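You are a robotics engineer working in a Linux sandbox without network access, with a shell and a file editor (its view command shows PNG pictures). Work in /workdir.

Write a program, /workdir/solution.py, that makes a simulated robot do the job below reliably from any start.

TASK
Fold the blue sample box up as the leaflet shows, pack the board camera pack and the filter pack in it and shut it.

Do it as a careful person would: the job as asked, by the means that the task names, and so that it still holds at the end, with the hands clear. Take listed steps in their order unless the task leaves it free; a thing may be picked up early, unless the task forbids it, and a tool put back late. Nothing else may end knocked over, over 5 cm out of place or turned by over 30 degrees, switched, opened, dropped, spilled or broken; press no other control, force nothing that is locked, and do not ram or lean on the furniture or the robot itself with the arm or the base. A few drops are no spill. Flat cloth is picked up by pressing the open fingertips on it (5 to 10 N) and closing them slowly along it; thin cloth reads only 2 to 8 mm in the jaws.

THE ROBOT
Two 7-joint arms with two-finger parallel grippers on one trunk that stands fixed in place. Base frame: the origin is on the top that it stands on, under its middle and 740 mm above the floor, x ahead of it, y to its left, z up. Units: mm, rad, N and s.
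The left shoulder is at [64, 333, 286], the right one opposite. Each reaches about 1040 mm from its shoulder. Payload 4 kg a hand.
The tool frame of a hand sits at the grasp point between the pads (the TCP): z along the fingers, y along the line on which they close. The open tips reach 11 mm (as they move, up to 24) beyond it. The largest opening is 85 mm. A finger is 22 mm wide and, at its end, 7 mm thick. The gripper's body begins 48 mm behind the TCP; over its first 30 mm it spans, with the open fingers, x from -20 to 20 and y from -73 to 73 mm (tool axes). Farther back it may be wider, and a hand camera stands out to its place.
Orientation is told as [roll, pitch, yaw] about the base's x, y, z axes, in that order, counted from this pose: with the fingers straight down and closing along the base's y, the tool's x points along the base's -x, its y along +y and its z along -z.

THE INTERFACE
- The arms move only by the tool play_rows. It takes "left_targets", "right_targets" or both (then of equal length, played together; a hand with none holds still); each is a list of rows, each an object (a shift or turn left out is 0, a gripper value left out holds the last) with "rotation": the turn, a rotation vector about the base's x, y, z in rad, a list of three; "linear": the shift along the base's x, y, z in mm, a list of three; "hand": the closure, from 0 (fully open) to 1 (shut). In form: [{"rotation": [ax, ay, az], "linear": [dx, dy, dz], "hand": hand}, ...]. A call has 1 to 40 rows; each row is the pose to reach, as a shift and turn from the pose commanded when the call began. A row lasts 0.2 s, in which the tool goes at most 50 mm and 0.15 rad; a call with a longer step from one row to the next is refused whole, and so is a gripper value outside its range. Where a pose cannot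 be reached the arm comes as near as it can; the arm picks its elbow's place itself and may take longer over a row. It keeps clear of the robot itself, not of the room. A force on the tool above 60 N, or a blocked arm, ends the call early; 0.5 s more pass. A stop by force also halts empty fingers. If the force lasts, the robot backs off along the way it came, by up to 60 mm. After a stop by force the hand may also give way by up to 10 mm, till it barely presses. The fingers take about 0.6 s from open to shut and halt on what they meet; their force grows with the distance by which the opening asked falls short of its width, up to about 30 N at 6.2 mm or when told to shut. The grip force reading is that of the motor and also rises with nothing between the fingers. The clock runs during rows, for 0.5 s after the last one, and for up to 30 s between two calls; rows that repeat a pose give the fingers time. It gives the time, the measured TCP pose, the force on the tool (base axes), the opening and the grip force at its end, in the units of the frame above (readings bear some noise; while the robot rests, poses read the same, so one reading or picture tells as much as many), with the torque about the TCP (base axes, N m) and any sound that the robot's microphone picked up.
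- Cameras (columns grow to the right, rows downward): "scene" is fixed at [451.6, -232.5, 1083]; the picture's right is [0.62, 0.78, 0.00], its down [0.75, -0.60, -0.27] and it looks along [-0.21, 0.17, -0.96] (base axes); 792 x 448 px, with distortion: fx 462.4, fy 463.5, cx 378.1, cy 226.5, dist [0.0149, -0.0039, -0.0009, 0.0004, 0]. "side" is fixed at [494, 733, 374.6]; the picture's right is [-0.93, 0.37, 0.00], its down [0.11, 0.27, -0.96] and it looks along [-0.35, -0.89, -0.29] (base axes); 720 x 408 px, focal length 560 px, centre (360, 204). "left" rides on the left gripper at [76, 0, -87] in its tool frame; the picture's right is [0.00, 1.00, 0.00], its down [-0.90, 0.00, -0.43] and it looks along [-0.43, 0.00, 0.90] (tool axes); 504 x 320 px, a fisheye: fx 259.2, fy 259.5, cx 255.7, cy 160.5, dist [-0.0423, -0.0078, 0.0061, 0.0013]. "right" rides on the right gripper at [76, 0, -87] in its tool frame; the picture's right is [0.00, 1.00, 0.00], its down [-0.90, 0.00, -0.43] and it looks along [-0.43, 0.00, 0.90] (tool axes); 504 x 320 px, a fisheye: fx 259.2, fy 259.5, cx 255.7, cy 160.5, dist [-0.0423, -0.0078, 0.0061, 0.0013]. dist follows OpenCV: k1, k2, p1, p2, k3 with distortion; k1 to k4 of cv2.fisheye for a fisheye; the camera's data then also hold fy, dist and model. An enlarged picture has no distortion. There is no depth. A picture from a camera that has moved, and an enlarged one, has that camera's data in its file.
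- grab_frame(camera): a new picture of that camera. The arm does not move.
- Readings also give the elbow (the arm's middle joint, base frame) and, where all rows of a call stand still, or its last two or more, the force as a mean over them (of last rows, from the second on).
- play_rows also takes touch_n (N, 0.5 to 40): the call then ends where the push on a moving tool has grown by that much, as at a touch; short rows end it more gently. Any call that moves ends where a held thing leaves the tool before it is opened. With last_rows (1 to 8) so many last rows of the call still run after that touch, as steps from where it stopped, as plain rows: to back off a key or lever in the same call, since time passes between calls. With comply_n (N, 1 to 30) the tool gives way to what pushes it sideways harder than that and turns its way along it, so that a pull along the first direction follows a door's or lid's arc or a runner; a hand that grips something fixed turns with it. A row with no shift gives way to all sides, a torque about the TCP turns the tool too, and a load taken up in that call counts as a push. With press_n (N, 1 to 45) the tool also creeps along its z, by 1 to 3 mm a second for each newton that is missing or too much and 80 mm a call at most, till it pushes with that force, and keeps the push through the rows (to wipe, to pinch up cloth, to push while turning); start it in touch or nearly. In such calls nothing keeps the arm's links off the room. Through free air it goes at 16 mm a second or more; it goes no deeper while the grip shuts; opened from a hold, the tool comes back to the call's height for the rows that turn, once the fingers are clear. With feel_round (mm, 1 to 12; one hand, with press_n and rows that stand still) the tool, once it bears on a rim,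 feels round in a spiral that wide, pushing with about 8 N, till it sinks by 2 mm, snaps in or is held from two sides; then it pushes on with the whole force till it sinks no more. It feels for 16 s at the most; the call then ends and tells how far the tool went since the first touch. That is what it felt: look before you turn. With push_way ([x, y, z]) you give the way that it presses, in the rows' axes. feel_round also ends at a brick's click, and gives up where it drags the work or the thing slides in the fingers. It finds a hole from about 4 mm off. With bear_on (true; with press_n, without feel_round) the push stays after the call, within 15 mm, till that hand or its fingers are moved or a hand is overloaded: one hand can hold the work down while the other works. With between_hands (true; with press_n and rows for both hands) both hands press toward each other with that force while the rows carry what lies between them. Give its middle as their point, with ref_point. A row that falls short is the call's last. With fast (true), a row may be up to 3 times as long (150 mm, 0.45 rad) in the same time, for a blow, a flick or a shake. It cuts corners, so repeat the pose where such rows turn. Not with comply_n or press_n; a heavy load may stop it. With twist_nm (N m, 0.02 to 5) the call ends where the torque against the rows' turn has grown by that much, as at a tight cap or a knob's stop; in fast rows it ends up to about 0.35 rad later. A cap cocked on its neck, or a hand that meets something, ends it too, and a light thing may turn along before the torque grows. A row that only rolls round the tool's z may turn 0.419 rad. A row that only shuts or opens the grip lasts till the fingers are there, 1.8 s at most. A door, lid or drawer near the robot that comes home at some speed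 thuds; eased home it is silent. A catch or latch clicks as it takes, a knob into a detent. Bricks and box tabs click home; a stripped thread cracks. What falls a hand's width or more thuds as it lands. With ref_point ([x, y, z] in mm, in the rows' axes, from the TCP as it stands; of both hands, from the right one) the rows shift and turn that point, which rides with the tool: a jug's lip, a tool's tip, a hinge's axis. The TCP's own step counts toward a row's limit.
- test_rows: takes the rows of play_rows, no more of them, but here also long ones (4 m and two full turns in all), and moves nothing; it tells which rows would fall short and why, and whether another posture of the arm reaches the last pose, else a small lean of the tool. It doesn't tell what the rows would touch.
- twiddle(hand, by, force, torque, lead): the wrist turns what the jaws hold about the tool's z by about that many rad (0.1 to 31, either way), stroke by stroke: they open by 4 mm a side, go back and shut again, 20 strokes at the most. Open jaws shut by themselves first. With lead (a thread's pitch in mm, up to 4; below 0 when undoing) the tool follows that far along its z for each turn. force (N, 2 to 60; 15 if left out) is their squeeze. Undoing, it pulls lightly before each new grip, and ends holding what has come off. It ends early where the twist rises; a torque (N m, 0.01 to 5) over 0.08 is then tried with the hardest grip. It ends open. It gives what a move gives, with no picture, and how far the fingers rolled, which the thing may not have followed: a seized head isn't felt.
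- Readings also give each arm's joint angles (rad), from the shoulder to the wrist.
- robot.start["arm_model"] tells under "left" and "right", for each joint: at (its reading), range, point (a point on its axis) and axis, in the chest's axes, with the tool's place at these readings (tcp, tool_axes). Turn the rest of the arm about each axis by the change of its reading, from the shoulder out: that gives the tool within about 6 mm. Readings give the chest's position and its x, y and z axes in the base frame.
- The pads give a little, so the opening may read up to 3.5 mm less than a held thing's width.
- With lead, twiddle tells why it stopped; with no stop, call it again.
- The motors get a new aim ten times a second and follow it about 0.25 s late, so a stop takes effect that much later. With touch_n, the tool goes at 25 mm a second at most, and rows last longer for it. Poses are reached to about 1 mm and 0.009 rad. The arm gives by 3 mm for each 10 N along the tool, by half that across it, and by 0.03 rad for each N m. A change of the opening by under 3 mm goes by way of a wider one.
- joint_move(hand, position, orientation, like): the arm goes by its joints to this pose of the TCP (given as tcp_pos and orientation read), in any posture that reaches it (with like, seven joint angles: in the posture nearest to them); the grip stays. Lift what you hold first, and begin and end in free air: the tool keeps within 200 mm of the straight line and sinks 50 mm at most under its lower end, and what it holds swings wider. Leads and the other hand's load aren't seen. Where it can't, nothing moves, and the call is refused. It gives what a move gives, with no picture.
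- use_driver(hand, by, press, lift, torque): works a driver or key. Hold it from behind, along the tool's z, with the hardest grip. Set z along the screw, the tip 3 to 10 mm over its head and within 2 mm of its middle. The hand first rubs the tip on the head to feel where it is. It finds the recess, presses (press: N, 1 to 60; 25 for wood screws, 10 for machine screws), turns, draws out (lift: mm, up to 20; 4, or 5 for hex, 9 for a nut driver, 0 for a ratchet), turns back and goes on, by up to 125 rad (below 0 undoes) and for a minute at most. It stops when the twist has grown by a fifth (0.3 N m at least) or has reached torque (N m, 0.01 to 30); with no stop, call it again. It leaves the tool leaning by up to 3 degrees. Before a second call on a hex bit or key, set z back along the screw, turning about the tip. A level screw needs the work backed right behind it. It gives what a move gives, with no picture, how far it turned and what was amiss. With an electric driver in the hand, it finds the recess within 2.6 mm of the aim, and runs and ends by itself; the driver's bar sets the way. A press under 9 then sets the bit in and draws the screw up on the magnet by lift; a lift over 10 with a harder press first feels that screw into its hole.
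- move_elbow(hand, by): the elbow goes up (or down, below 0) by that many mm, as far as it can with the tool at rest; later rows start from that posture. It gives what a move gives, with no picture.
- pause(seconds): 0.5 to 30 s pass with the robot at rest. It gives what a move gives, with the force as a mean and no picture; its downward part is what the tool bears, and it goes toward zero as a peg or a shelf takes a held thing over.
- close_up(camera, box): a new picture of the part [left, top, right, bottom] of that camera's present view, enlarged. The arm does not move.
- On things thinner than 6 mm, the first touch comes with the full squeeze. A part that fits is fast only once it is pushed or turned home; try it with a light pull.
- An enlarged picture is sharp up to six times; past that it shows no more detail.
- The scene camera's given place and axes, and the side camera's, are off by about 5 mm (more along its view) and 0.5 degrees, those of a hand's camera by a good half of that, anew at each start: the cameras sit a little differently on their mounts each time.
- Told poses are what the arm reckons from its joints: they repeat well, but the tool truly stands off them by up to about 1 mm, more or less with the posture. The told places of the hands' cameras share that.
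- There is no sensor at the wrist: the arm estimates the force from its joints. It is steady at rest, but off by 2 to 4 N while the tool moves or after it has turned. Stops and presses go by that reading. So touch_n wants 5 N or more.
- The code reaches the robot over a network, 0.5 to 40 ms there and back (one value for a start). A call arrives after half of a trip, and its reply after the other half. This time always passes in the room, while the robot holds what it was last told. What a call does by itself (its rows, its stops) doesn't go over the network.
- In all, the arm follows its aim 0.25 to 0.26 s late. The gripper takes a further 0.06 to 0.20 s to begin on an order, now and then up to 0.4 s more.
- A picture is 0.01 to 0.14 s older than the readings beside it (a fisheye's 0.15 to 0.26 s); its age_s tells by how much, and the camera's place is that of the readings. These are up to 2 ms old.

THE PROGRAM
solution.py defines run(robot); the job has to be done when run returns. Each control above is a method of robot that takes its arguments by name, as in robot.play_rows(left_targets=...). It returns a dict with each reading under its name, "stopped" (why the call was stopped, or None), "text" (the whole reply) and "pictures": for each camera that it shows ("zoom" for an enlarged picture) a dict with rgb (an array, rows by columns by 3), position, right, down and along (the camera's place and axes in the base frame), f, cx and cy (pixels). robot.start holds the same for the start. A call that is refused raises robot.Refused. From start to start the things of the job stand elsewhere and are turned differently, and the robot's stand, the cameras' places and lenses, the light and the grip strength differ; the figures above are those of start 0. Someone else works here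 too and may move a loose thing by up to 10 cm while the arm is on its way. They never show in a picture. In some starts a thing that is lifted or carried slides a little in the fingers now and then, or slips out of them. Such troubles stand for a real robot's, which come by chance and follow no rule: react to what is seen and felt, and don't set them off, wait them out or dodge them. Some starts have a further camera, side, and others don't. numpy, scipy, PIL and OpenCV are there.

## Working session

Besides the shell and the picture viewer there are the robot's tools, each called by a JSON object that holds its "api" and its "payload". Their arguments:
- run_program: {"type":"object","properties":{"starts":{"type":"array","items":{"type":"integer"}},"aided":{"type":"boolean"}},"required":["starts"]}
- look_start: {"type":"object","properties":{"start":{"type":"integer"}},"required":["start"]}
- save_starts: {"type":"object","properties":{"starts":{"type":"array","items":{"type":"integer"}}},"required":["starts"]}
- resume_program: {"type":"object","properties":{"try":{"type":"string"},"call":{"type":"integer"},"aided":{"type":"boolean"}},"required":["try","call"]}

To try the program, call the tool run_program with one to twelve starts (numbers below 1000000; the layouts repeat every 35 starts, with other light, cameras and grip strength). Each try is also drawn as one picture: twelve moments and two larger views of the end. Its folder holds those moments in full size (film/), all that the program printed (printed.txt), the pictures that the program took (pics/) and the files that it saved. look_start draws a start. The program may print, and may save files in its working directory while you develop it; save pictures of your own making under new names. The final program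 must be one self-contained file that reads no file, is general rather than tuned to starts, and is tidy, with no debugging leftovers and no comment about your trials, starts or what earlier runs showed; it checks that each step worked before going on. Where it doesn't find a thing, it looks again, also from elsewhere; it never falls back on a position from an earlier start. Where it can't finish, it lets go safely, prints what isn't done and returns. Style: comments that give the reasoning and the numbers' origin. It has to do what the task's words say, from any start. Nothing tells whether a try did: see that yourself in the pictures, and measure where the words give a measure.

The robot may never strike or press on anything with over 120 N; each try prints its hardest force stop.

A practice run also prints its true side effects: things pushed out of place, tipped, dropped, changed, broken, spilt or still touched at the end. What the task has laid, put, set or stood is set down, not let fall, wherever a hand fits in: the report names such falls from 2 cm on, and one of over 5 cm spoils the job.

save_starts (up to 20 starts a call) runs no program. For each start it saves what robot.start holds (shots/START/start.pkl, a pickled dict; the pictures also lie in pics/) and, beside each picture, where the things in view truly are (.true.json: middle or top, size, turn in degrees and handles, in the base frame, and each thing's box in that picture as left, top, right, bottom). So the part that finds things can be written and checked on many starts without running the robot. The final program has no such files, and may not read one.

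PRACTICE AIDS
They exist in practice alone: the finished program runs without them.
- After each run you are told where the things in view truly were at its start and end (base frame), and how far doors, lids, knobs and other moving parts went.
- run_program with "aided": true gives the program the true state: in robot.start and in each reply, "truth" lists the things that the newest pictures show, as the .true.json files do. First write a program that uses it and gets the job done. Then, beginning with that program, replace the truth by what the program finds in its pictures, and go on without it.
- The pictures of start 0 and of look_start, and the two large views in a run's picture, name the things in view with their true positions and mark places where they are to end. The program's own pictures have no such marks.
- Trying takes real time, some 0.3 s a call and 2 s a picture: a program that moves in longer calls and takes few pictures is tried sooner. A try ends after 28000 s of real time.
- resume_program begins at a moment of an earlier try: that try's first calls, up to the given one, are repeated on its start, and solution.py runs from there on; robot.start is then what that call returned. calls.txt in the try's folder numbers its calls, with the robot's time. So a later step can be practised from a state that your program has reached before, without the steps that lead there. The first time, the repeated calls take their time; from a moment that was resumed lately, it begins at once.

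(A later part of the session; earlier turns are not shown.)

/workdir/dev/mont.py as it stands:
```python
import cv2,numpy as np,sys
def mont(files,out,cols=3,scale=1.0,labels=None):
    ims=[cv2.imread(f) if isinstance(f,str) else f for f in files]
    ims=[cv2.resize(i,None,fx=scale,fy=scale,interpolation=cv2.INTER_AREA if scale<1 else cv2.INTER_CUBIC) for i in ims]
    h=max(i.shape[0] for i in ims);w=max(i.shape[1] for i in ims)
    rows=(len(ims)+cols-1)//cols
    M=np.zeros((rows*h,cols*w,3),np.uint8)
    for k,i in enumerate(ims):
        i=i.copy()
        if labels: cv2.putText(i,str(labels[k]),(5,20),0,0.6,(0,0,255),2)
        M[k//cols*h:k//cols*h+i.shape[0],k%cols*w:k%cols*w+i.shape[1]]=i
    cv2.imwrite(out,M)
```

View /workdir/dev/m0.png

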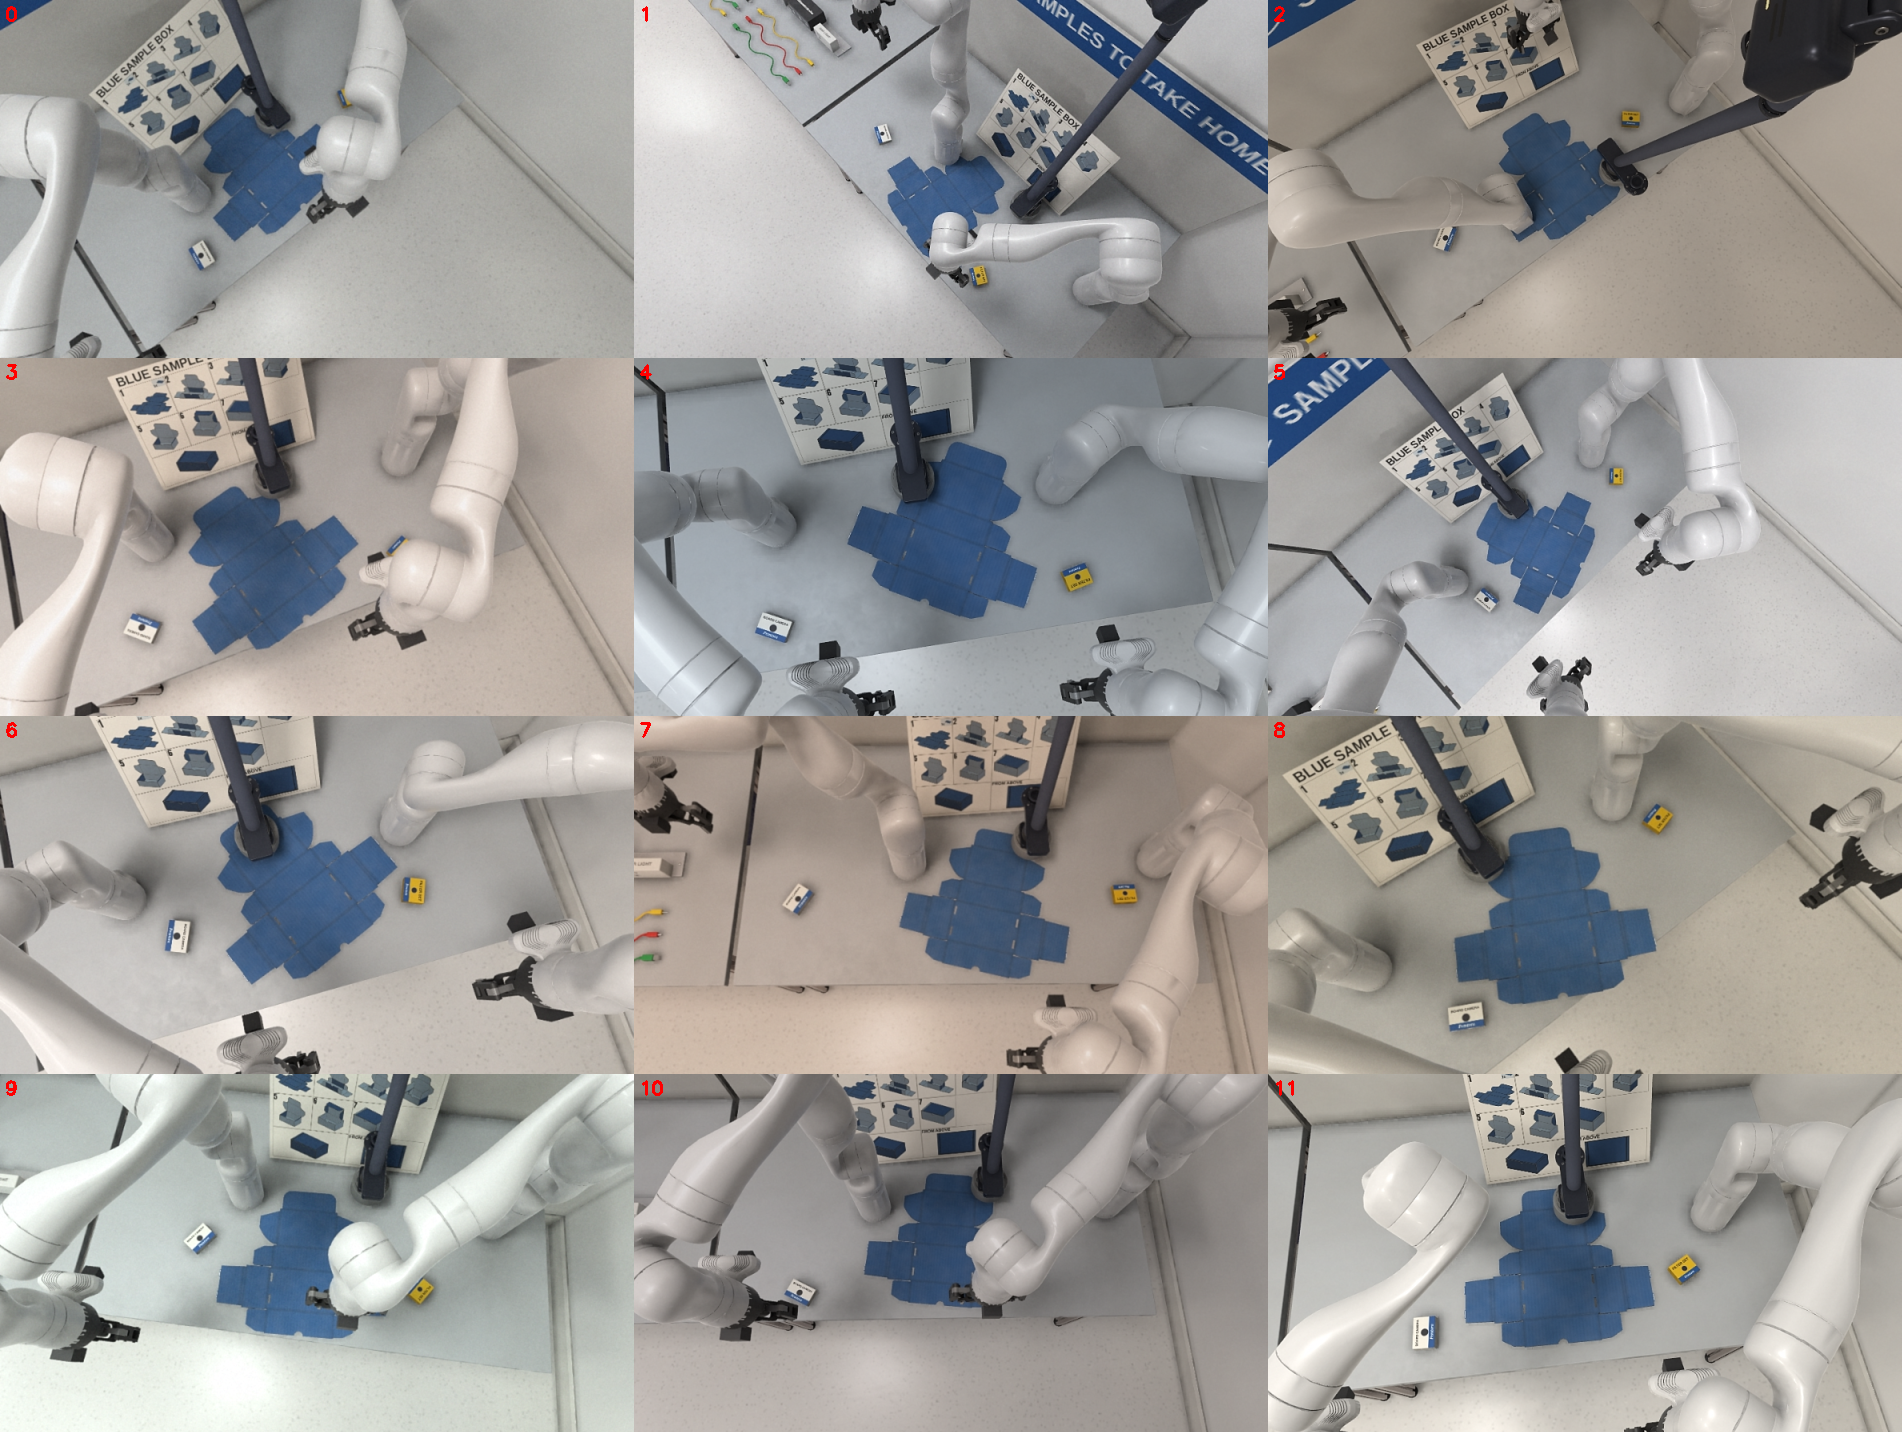

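View /workdir/dev/m2.png

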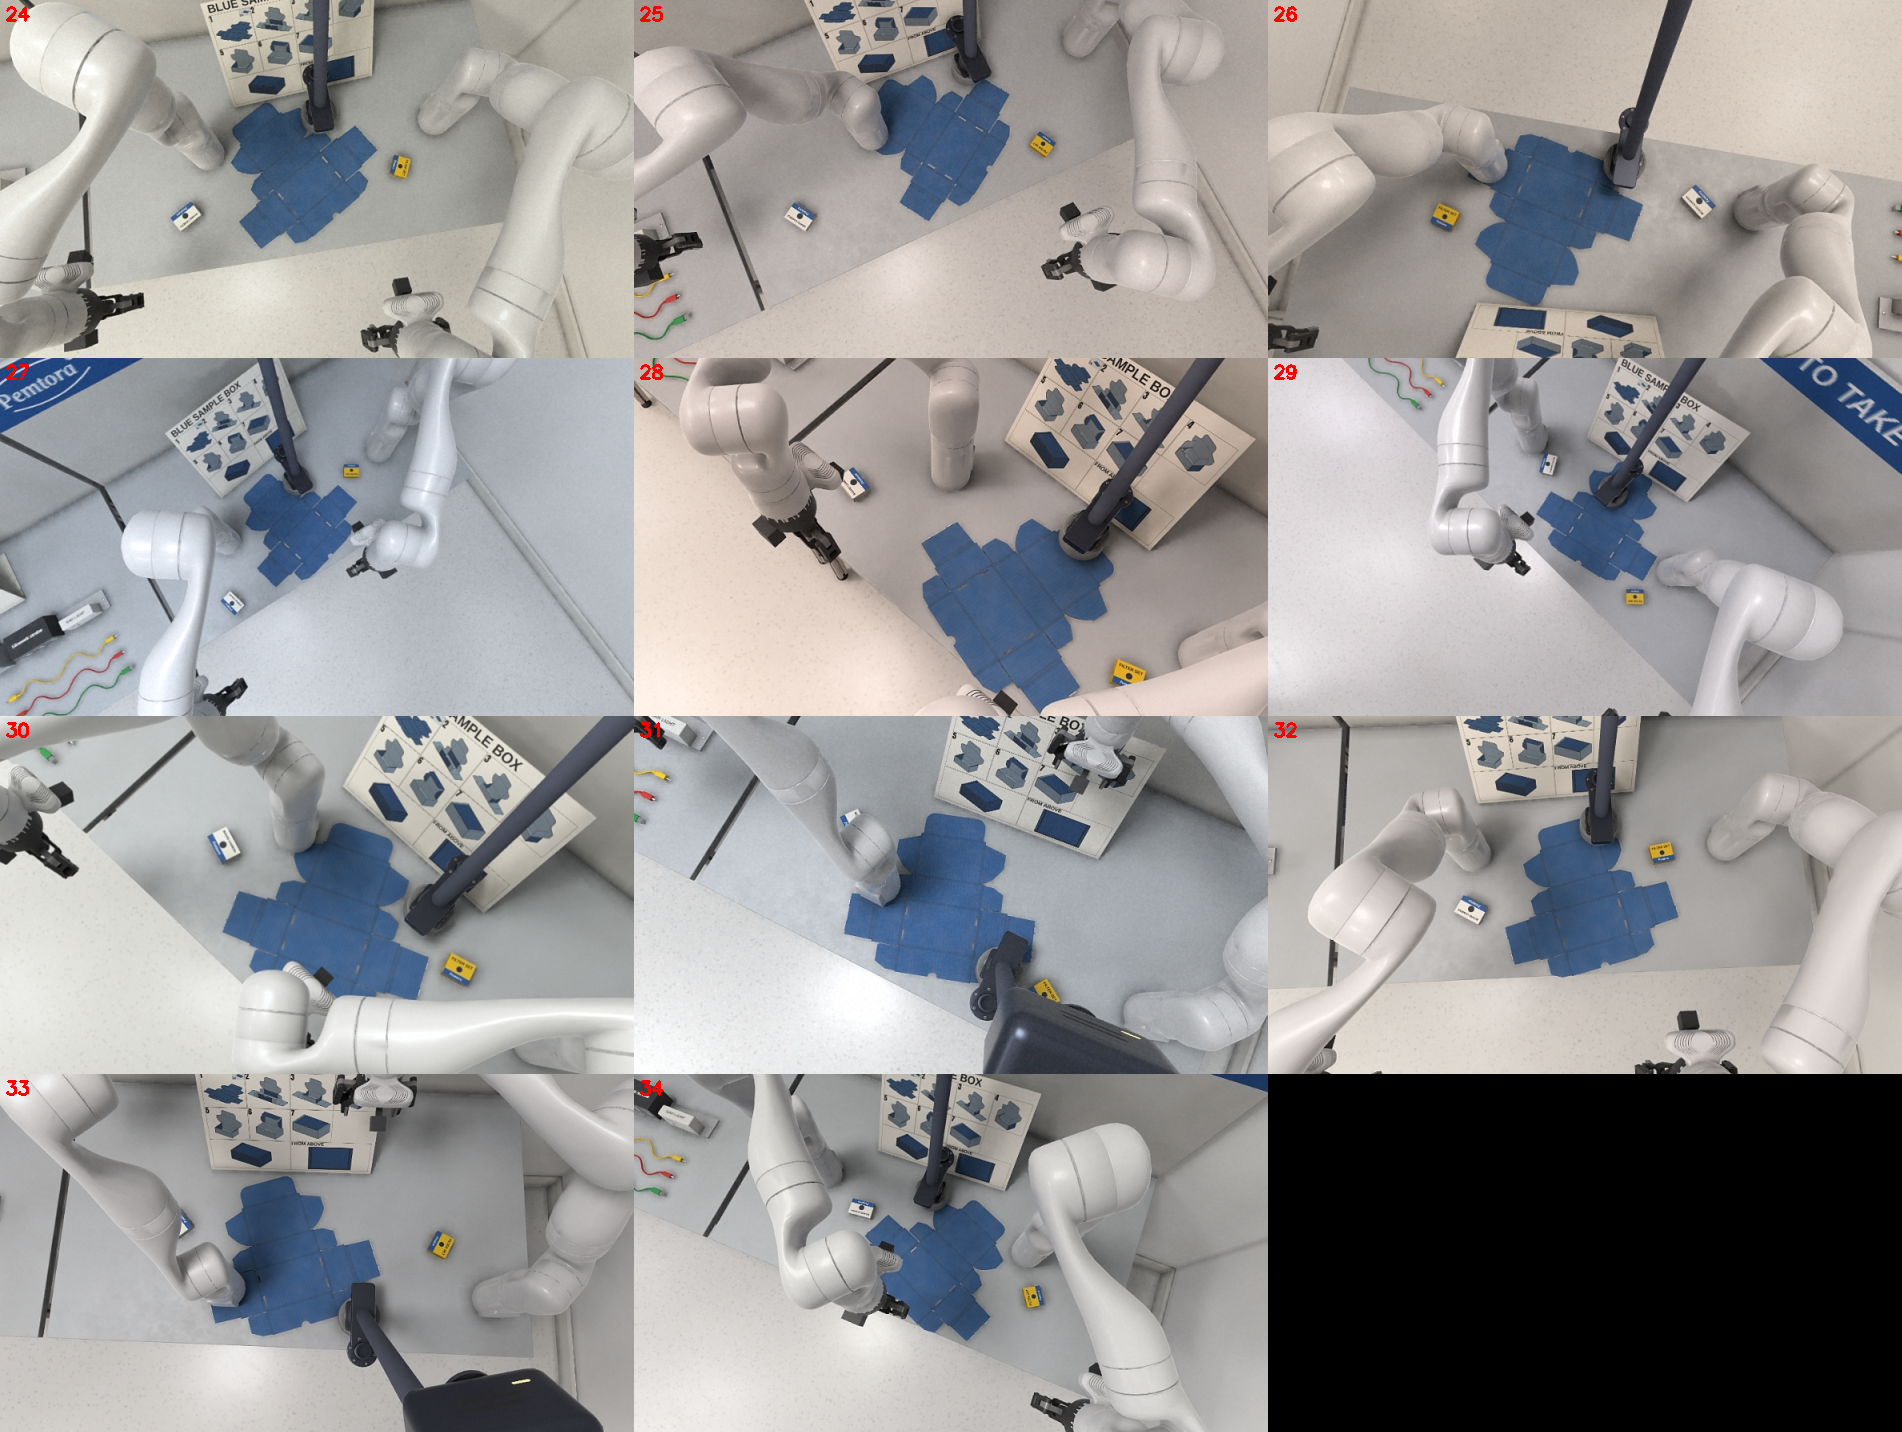

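```bash
cd /workdir; cat > solution.py <<'E'
import numpy as np, json
def run(robot):
    print(json.dumps(robot.start.get('truth')))
    print([m for m in dir(robot) if not m.startswith('_')])
    r=robot.close_up(camera='scene',box=[180,0,400,165])
    print(r['text'], {k:(v if k!='rgb' else v.shape) for k,v in r['pictures']['zoom'].items()})
    r=robot.close_up(camera='scene',box=[180,10,300,110])
    r=robot.close_up(camera='scene',box=[240,40,380,150])
    r=robot.close_up(camera='scene',box=[270,130,470,310])
    r=robot.grab_frame(camera='right')
    print(r['text'])
    r=robot.grab_frame(camera='side')
E
```

```text
(no output)
```

{"api": "run_program", "payload": {"starts": [2], "aided": true}}

```text
start 2: the program ran to its end; ended at 0 s after 6 calls; force stops 0; side effects: none; picture: runs/003_start2/film.png
truly, at the start (base frame, mm): blue sample box middle [41.0, 155.0, 2.0], turned -90.0 degrees; board camera pack middle [130.0, 540.0, 10.0], turned -53.0 degrees; blue sample box inside top [45.0, 155.0, 3.0], turned -90.0 degrees; filter pack middle [107.0, -147.0, 9.0], turned -130.0 degrees; leaflet middle [466.0, 82.0, 133.0], turned -95.0 degrees; blue sample box tuck flap middle [288.0, 155.0, 2.0], turned to -0.0 degrees (shut 90.0, open 0.0); blue sample box right lid wing middle [209.0, 56.0, 2.0], turned to 0.0 degrees (shut 90.0, open 0.0); blue sample box lid middle [209.0, 155.0, 2.0], turned to -0.0 degrees (shut 90.0, open 0.0); blue sample box right back ear middle [124.0, 46.0, 2.0], turned to 0.0 degrees (shut 90.0, open 0.0); blue sample box back wall middle [126.0, 155.0, 2.0], turned to -0.0 degrees (shut 90.0, open 0.0); blue sample box left lid wing middle [209.0, 254.0, 2.0], turned to 0.0 degrees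 (shut 90.0, open 0.0); blue sample box right wall top middle [41.0, 2.0, 2.0], turned to 0.0 degrees (shut 90.0, open 0.0); blue sample box right outer wall middle [41.0, 36.0, 2.0], turned to -0.0 degrees (shut 90.0, open 0.0); blue sample box right inner wall middle [41.0, -31.0, 2.0], turned to 0.0 degrees (shut 90.0, open 0.0); blue sample box left back ear middle [124.0, 264.0, 2.0], turned to 0.0 degrees (shut 90.0, open 0.0)
truly, at the end (base frame, mm): blue sample box middle [41.0, 155.0, 2.0], turned -90.0 degrees; board camera pack middle [130.0, 540.0, 10.0], turned -53.0 degrees; blue sample box inside top [45.0, 155.0, 3.0], turned -90.0 degrees; filter pack middle [107.0, -147.0, 9.0], turned -130.0 degrees; leaflet middle [466.0, 82.0, 133.0], turned -95.0 degrees; blue sample box tuck flap middle [288.0, 155.0, 2.0], turned to -0.0 degrees (shut 90.0, open 0.0); blue sample box right lid wing middle [209.0, 56.0, 2.0], turned to 0.0 degrees (shut 90.0, open 0.0); blue sample box lid middle [209.0, 155.0, 2.0], turned to -0.0 degrees (shut 90.0, open 0.0); blue sample box right back ear middle [124.0, 46.0, 2.0], turned to 0.0 degrees (shut 90.0, open 0.0); blue sample box back wall middle [126.0, 155.0, 2.0], turned to -0.0 degrees (shut 90.0, open 0.0); blue sample box left lid wing middle [209.0, 254.0, 2.0], turned to 0.0 degrees (shut 90.0, open 0.0); blue sample box right wall top middle [41.0, 2.0, 2.0], turned to 0.0 degrees (shut 90.0, open 0.0); blue sample box right outer wall middle [41.0, 36.0, 2.0], turned to -0.0 degrees (shut 90.0, open 0.0); blue sample box right inner wall middle [41.0, -31.0, 2.0], turned to 0.0 degrees (shut 90.0, open 0.0); blue sample box left back ear middle [124.0, 264.0, 2.0], turned to 0.0 degrees (shut 90.0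, open 0.0)
truly, parts that move: blue sample box tuck flap turns from 90 (shut) to 0 (open) degrees: -0 at the start, -0 to -0 on the way, -0 at the end; blue sample box right lid wing turns from 90 (shut) to 0 (open) degrees: 0 at the start, 0 to 0 on the way, 0 at the end; blue sample box lid turns from 90 (shut) to 0 (open) degrees: -0 at the start, -0 to -0 on the way, -0 at the end; blue sample box right back ear turns from 90 (shut) to 0 (open) degrees: 0 at the start, 0 to 0 on the way, 0 at the end; blue sample box back wall turns from 90 (shut) to 0 (open) degrees: -0 at the start, -0 to -0 on the way, -0 at the end; blue sample box left lid wing turns from 90 (shut) to 0 (open) degrees: 0 at the start, 0 to 0 on the way, 0 at the end; blue sample box right wall top turns from 90 (shut) to 0 (open) degrees: 0 at the start, 0 to 0 on the way, 0 at the end; blue sample box right outer wall turns from 90 (shut) to 0 (open) degrees: -0 at the start, -0 to -0 on the way, -0 at the end
ame": "leaflet", "centre": [466.0, 82.0, 133.0], "size": [420.0, 193.0, 265.0], "yaw": -95.0, "tilt": 0, "foot_top_z": [0.0, 265.0]}, {"name": "blue sample box tuck flap", "centre": [288.0, 155.0, 2.0], "handles": [[307.0, 155.0, 2.0]], "moves": "turns", "axis": [0.0, -1.0, 0.0], "pivot": [261.0, 155.0, 2.0], "now": -0.0, "shut_open": [90.0, 0.0]}, {"name": "blue sample box right lid wing", "centre": [209.0, 56.0, 2.0], "handles": [[220.0, 34.0, 2.0]], "moves": "turns", "axis": [-1.0, 0.0, 0.0], "pivot": [207.0, 78.0, 2.0], "now": 0.0, "shut_open": [90.0, 0.0]}, {"name": "blue sample box lid", "centre": [209.0, 155.0, 2.0], "moves": "turns", "axis": [0.0, -1.0, 0.0], "pivot": [156.0, 155.0, 2.0], "now": -0.0, "shut_open": [90.0, 0.0]}, {"name": "blue sample box right back ear", "centre":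 [124.0, 46.0, 2.0], "handles": [[121.0, 28.0, 2.0]], "moves": "turns", "axis": [-1.0, 0.0, 0.0], "pivot": [127.0, 70.0, 2.0], "now": 0.0, "shut_open": [90.0, 0.0]}, {"name": "blue sample box back wall", "centre": [126.0, 155.0, 2.0], "moves": "turns", "axis": [0.0, -1.0, 0.0], "pivot": [95.0, 155.0, 2.0], "now": -0.0, "shut_open": [90.0, 0.0]}, {"name": "blue sample box left lid wing", "centre": [209.0, 254.0, 2.0], "handles": [[220.0, 276.0, 2.0]], "moves": "turns", "axis": [1.0, 0.0, 0.0], "pivot": [207.0, 232.0, 2.0], "now": 0.0, "shut_open": [90.0, 0.0]}, {"name": "blue sample box right wall top", "centre": [41.0, 2.0, 2.0], "moves": "turns", "axis": [-1.0, 0.0, 0.0], "pivot": [41.0, 6.0, 2.0], "now": 0.0, "shut_open": [90.0, 0.0]}, {"name": "blue sample box right outer wall", "centre": [41.0, 36.0, 2.0], "moves": "turns", "axis": [-1.0, 0.0, 0.0], "pivot": [41.0, 67.0, 2.0], "now": -0.0, "shut_open": [90.0, 0.0]}, {"name": "blue sample box right inner wall", "centre": [41.0, -31.0, 2.0], "handles": [[41.0, -54.0, 2.0]], "moves": "turns", "axis": [-1.0, 0.0, 0.0], "pivot": [41.0, -1.0, 2.0], "now": 0.0, "shut_open": [90.0, 0.0]}, {"name": "blue sample box left back ear", "centre": [124.0, 264.0, 2.0], "handles": [[120.0, 282.0, 2.0]], "moves": "turns", "axis": [1.0, 0.0, 0.0], "pivot": [126.0, 240.0, 2.0], "now": 0.0, "shut_open": [90.0, 0.0]}]
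['Refused', 'start']
2.73 times; it has an f, cx and cy of its own {'position': array([-177.2,  303.3, 1103.9]), 'right': array([-0.5902, -0.8072,  0.    ]), 'down': array([-0.7816,  0.5715, -0.25  ]), 'along': array([ 0.2018, -0.1476, -0.9682]), 'f': 1236.6, 'cx': 635.8, 'cy': 613.8, 'age_s': 0.058, 'rgb': (447, 792, 3)}
taken
```

```bash
cd /workdir; ls -R runs/003_start2 | head -50; cat runs/003_start2/calls.txt; cd dev; python3 -c "
from mont import *
import glob
f=sorted(glob.glob('../runs/003_start2/pics/*zoom*.png'));print(f)
mont(f,'a.png',2,1.2)"
```

```text
runs/003_start2:
calls.txt
film
film.png
pics
printed.txt
solution.py

runs/003_start2/film:
00_0s.png
01_0s.png
02_0s.png
03_0s.png
04_0s.png
05_0s.png
06_0s.png
07_0s.png
08_0s.png
09_0s.png
10_0s.png
11_0s.png

runs/003_start2/pics:
000_left.json
000_left.png
000_right.json
000_right.png
000_scene.json
000_scene.png
000_side.json
000_side.png
001_zoom.json
001_zoom.png
002_zoom.json
002_zoom.png
003_zoom.json
003_zoom.png
004_zoom.json
004_zoom.png
005_right.json
005_right.png
006_side.json
006_side.png
1 0.1 s close_up
2 0.1 s close_up
3 0.1 s close_up
4 0.1 s close_up
5 0.1 s grab_frame
6 0.2 s grab_frame
['../runs/003_start2/pics/001_zoom.png', '../runs/003_start2/pics/002_zoom.png', '../runs/003_start2/pics/003_zoom.png', '../runs/003_start2/pics/004_zoom.png']
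```

View /workdir/dev/a.png

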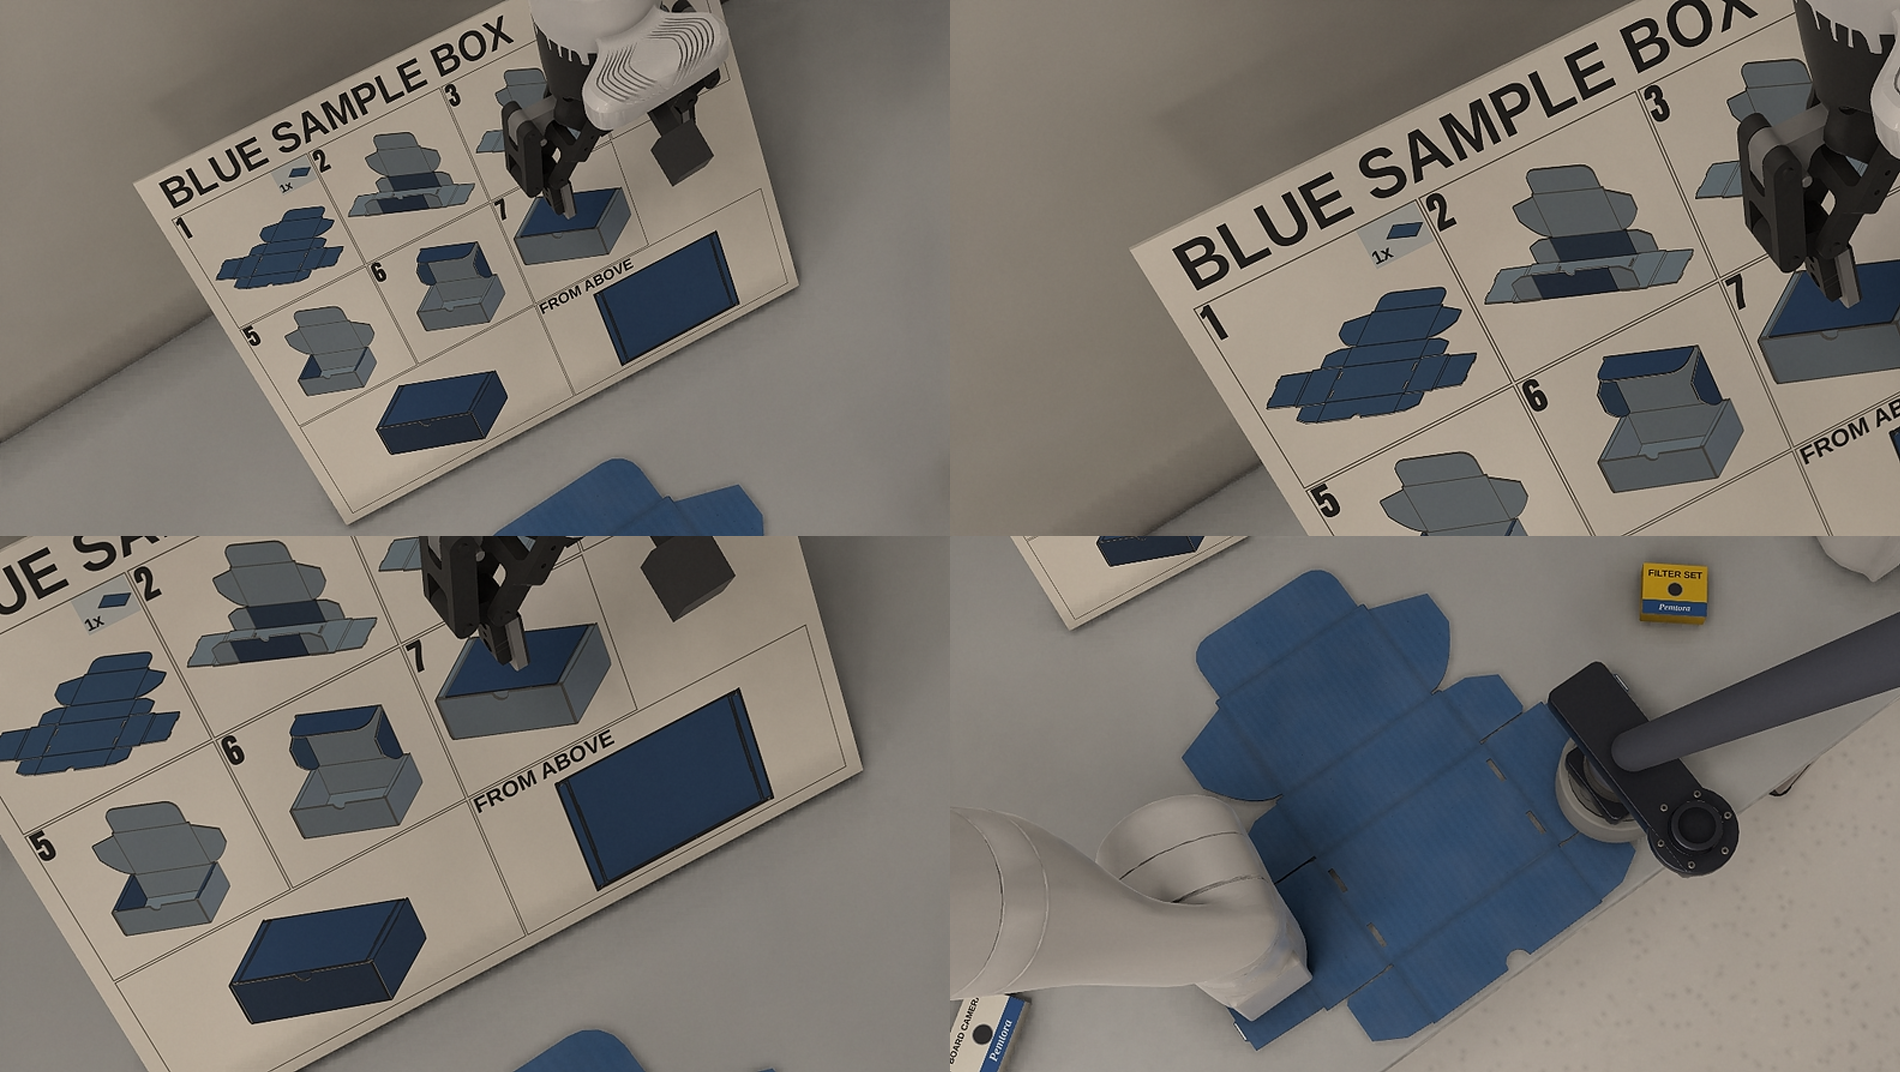

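```bash
cd /workdir; cat > dev/cam.py <<'E'
import numpy as np, cv2, json
def loadpic(p):
    d=json.load(open(p[:-4]+'.json')); d['rgb']=cv2.imread(p)[:,:,::-1].copy(); return d
def project(pic,P):
    P=np.asarray(P,float); sh=P.shape[:-1]
    d=P.reshape(-1,3)-np.asarray(pic['position'])
    X=d@np.asarray(pic['right']);Y=d@np.asarray(pic['down']);Z=d@np.asarray(pic['along'])
    k=pic.get('dist');fx=pic['f'];fy=pic.get('fy',fx)
    if pic.get('model')=='fisheye':
        r=np.hypot(X,Y)+1e-9;t=np.arctan2(r,Z)
        td=t*(1+k[0]*t**2+k[1]*t**4+k[2]*t**6+k[3]*t**8)
        x=X/r*td;y=Y/r*td
    else:
        x=X/Z;y=Y/Z
        if k is not None:
            r2=x*x+y*y;s=1+k[0]*r2+k[1]*r2**2+k[4]*r2**3
            x,y=x*s+2*k[2]*x*y+k[3]*(r2+2*x*x),y*s+k[2]*(r2+2*y*y)+2*k[3]*x*y
    return np.stack([fx*x+pic['cx'],fy*y+pic['cy']],-1).reshape(*sh,2)
def ortho(pic,o,ex,ey,xr,yr,res):
    xs=np.arange(xr[0],xr[1],res);ys=np.arange(yr[1],yr[0],-res)
    P=np.asarray(o,float)+xs[None,:,None]*np.asarray(ex)+ys[:,None,None]*np.asarray(ey)
    uv=project(pic,P).astype(np.float32)
    return cv2.remap(pic['rgb'],uv[...,0],uv[...,1],cv2.INTER_CUBIC)
E
cat > solution.py <<'E'
import numpy as np, json
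exec(open('/workdir/dev/cam.py').read())
def run(robot):
    T={t['name']:t for t in robot.start['truth']}
    b=T['blue sample box'];c=np.array(b['centre']);a=np.radians(b['yaw'])
    ex=np.array([np.cos(a),np.sin(a),0]);ey=np.array([-np.sin(a),np.cos(a),0])
    sc=robot.start['pictures']['scene']
    def z(P,cam='scene'):
        uv=project(robot.start['pictures'][cam],P)
        return robot.close_up(camera=cam,box=[float(v) for v in [*uv.min(0),*uv.max(0)]])
    def rect(x0,x1,y0,y1): return [c+x*ex+y*ey for x in (x0,x1) for y in (y0,y1)]
    r=z(rect(-230,230,-125,285))
    print(json.dumps(r['truth']))
    z(rect(-230,10,-125,10))
    z(rect(-230,10,0,135))
    z(rect(-170,70,100,285))
    robot.close_up(camera='scene',box=[330,0,570,130])
    r=robot.play_rows(left_targets=[{'linear':[0,0,10]}])
    print(r.keys(),r.get('pictures',{}).keys(),r['text'])
E
```

```text
(no output)
```

{"api": "run_program", "payload": {"starts": [11], "aided": true}}

```text
start 11: the program ran to its end; ended at 1 s after 6 calls; force stops 0; side effects: none; picture: runs/004_start11/film.png
truly, at the start (base frame, mm): blue sample box middle [219.0, -59.0, 2.0], turned 89.0 degrees; board camera pack middle [278.0, -364.0, 10.0], turned 178.0 degrees; blue sample box inside top [215.0, -59.0, 3.0], turned 89.0 degrees; filter pack middle [195.0, 237.0, 9.0], turned 119.0 degrees; blue sample box right front ear middle [304.0, 48.0, 2.0], turned to -0.0 degrees (shut 90.0, open 0.0); blue sample box front wall middle [303.0, -61.0, 2.0], turned to 0.0 degrees (shut 90.0, open 0.0); blue sample box left front ear middle [300.0, -169.0, 2.0], turned to -0.0 degrees (shut 90.0, open 0.0); blue sample box left inner wall middle [216.0, -245.0, 2.0], turned to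 0.0 degrees (shut 90.0, open 0.0); blue sample box right wall top middle [222.0, 94.0, 2.0], turned to 0.0 degrees (shut 90.0, open 0.0); blue sample box right outer wall middle [221.0, 60.0, 2.0], turned to -0.0 degrees (shut 90.0, open 0.0); blue sample box right inner wall middle [222.0, 127.0, 2.0], turned to 0.0 degrees (shut 90.0, open 0.0); blue sample box left wall top middle [216.0, -212.0, 2.0], turned to 0.0 degrees (shut 90.0, open 0.0); blue sample box left outer wall middle [217.0, -178.0, 2.0], turned to -0.0 degrees (shut 90.0, open 0.0)
truly, at the end (base frame, mm): blue sample box middle [219.0, -59.0, 2.0], turned 89.0 degrees; board camera pack middle [278.0, -364.0, 10.0], turned 178.0 degrees; blue sample box inside top [215.0, -59.0, 3.0], turned 89.0 degrees; filter pack middle [195.0, 237.0, 9.0], turned 119.0 degrees; blue sample box right front ear middle [304.0, 48.0, 2.0], turned to -0.0 degrees (shut 90.0, open 0.0); blue sample box left front ear middle [300.0, -169.0, 2.0], turned to -0.0 degrees (shut 90.0, open 0.0); blue sample box front wall middle [303.0, -61.0, 2.0], turned to 0.0 degrees (shut 90.0, open 0.0); blue sample box left inner wall middle [216.0, -245.0, 2.0], turned to 0.0 degrees (shut 90.0, open 0.0); blue sample box left wall top middle [216.0, -212.0, 2.0], turned to 0.0 degrees (shut 90.0, open 0.0); blue sample box right wall top middle [222.0, 94.0, 2.0], turned to 0.0 degrees (shut 90.0, open 0.0); blue sample box right outer wall middle [221.0, 60.0, 2.0], turned to -0.0 degrees (shut 90.0, open 0.0); blue sample box right inner wall middle [222.0, 127.0, 2.0], turned to 0.0 degrees (shut 90.0, open 0.0); blue sample box left outer wall middle [217.0, -178.0, 2.0], turned to -0.0 degrees (shut 90.0, open 0.0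)
truly, parts that move: blue sample box right front ear turns from 90 (shut) to 0 (open) degrees: -0 at the start, -0 to -0 on the way, -0 at the end; blue sample box front wall turns from 90 (shut) to 0 (open) degrees: 0 at the start, 0 to 0 on the way, 0 at the end; blue sample box left front ear turns from 90 (shut) to 0 (open) degrees: -0 at the start, -0 to -0 on the way, -0 at the end; blue sample box left inner wall turns from 90 (shut) to 0 (open) degrees: 0 at the start, 0 to 0 on the way, 0 at the end; blue sample box right wall top turns from 90 (shut) to 0 (open) degrees: 0 at the start, 0 to 0 on the way, 0 at the end; blue sample box right outer wall turns from 90 (shut) to 0 (open) degrees: -0 at the start, -0 to -0 on the way, -0 at the end; blue sample box right inner wall turns from 90 (shut) to 0 (open) degrees: 0 at the start, 0 to 0 on the way, 0 at the end; blue sample box left wall top turns from 90 (shut) to 0 (open) degrees: 0 at the start, 0 to 0 on the way, 0 at the end
, 0.02, 0.0], "pivot": [303.0, -146.0, 2.0], "now": -0.0, "shut_open": [90.0, 0.0]}, {"name": "blue sample box left inner wall", "centre": [216.0, -245.0, 2.0], "handles": [[215.0, -267.0, 2.0]], "moves": "turns", "axis": [-1.0, 0.02, 0.0], "pivot": [216.0, -215.0, 2.0], "now": 0.0, "shut_open": [90.0, 0.0]}, {"name": "blue sample box right wall top", "centre": [222.0, 94.0, 2.0], "moves": "turns", "axis": [1.0, -0.02, 0.0], "pivot": [222.0, 90.0, 2.0], "now": 0.0, "shut_open": [90.0, 0.0]}, {"name": "blue sample box right outer wall", "centre": [221.0, 60.0, 2.0], "moves": "turns", "axis": [1.0, -0.02, 0.0], "pivot": [221.0, 29.0, 2.0], "now": -0.0, "shut_open": [90.0, 0.0]}, {"name": "blue sample box right inner wall", "centre": [222.0, 127.0, 2.0], "handles": [[223.0, 149.0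, 2.0]], "moves": "turns", "axis": [1.0, -0.02, 0.0], "pivot": [222.0, 97.0, 2.0], "now": 0.0, "shut_open": [90.0, 0.0]}, {"name": "blue sample box left wall top", "centre": [216.0, -212.0, 2.0], "moves": "turns", "axis": [-1.0, 0.02, 0.0], "pivot": [216.0, -208.0, 2.0], "now": 0.0, "shut_open": [90.0, 0.0]}, {"name": "blue sample box left outer wall", "centre": [217.0, -178.0, 2.0], "moves": "turns", "axis": [-1.0, 0.02, 0.0], "pivot": [217.0, -147.0, 2.0], "now": -0.0, "shut_open": [90.0, 0.0]}]
dict_keys(['stopped', 'text', 'time_s', 'left_tcp_pos', 'left_orientation', 'left_ft_force', 'left_ft_torque', 'left_opening', 'left_finger_force', 'left_joint angles', 'left_elbow', 'right_tcp_pos', 'right_orientation', 'right_ft_force', 'right_ft_torque', 'right_opening', 'right_finger_force', 'right_joint angles', 'right_elbow', "left joints allow a turn about the tool's z of", 'chest position', 'chest axes', 'truth', 'pictures']) dict_keys([]) time_s: 0.9
left_tcp_pos: [536.5, 85.9, 279.0]
left_orientation: [0.0, -0.002, 0.0]
left_ft_force: [0.0, 0.7, -0.4]
left_ft_torque: [-0.46, 0.01, -0.25]
left_opening: 85.0
left_finger_force: 0.0
left_joint angles: [0.168, 0.637, -0.6, 1.159, 0.346, 1.442, 2.428]
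left_elbow: [305.2, 295.0, 626.0]
right_tcp_pos: [519.0, -387.8, 231.5]
right_orientation: [0.002, 0.0, 0.0]
right_ft_force: [-1.9, 0.3, -0.2]
right_ft_torque: [-0.06, -0.21, 0.01]
right_opening: 85.0
right_finger_force: 0.1
right_joint angles: [0.599, 0.679, 1.258, 1.587, -0.658, 1.365, -2.405]
right_elbow: [288.0, -187.1, 608.9]
left joints allow a turn about the tool's z of: [0.873, -6.283]
chest position: [0.1, 0.2, 285.8]
chest axes: [[1.0, 0.0, 0.0], [0.0, 1.0, 0.0], [0.0, 0.0, 1.0]]
```

```bash
cd /workdir/dev; python3 -c "
from mont import *
from cam import *
import glob
f=sorted(glob.glob('../runs/004_start11/pics/*zoom*.png'));print(f)
a=np.radians(89);ex=np.array([np.cos(a),np.sin(a),0]);ey=np.array([-np.sin(a),np.cos(a),0])
o=np.array([219,-59,3.])
im=ortho(loadpic(f[0]),o,ex,ey,(-240,240),(-130,290),0.33)[:,:,::-1].copy()
for x in range(-240,240,20): cv2.putText(im,str(x),(int((x+240)/.33)-12,12),0,0.4,(0,0,255)); cv2.line(im,(int((x+240)/.33),15),(int((x+240)/.33),25),(0,0,255))
for y in range(-120,290,20): cv2.putText(im,str(y),(0,int((290-y)/.33)),0,0.4,(0,0,255))
cv2.imwrite('a.png',im)
mont([f[1],f[4]],'b.png',1,1.5)
"
```

```text
['../runs/004_start11/pics/001_zoom.png', '../runs/004_start11/pics/002_zoom.png', '../runs/004_start11/pics/003_zoom.png', '../runs/004_start11/pics/004_zoom.png', '../runs/004_start11/pics/005_zoom.png']
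```

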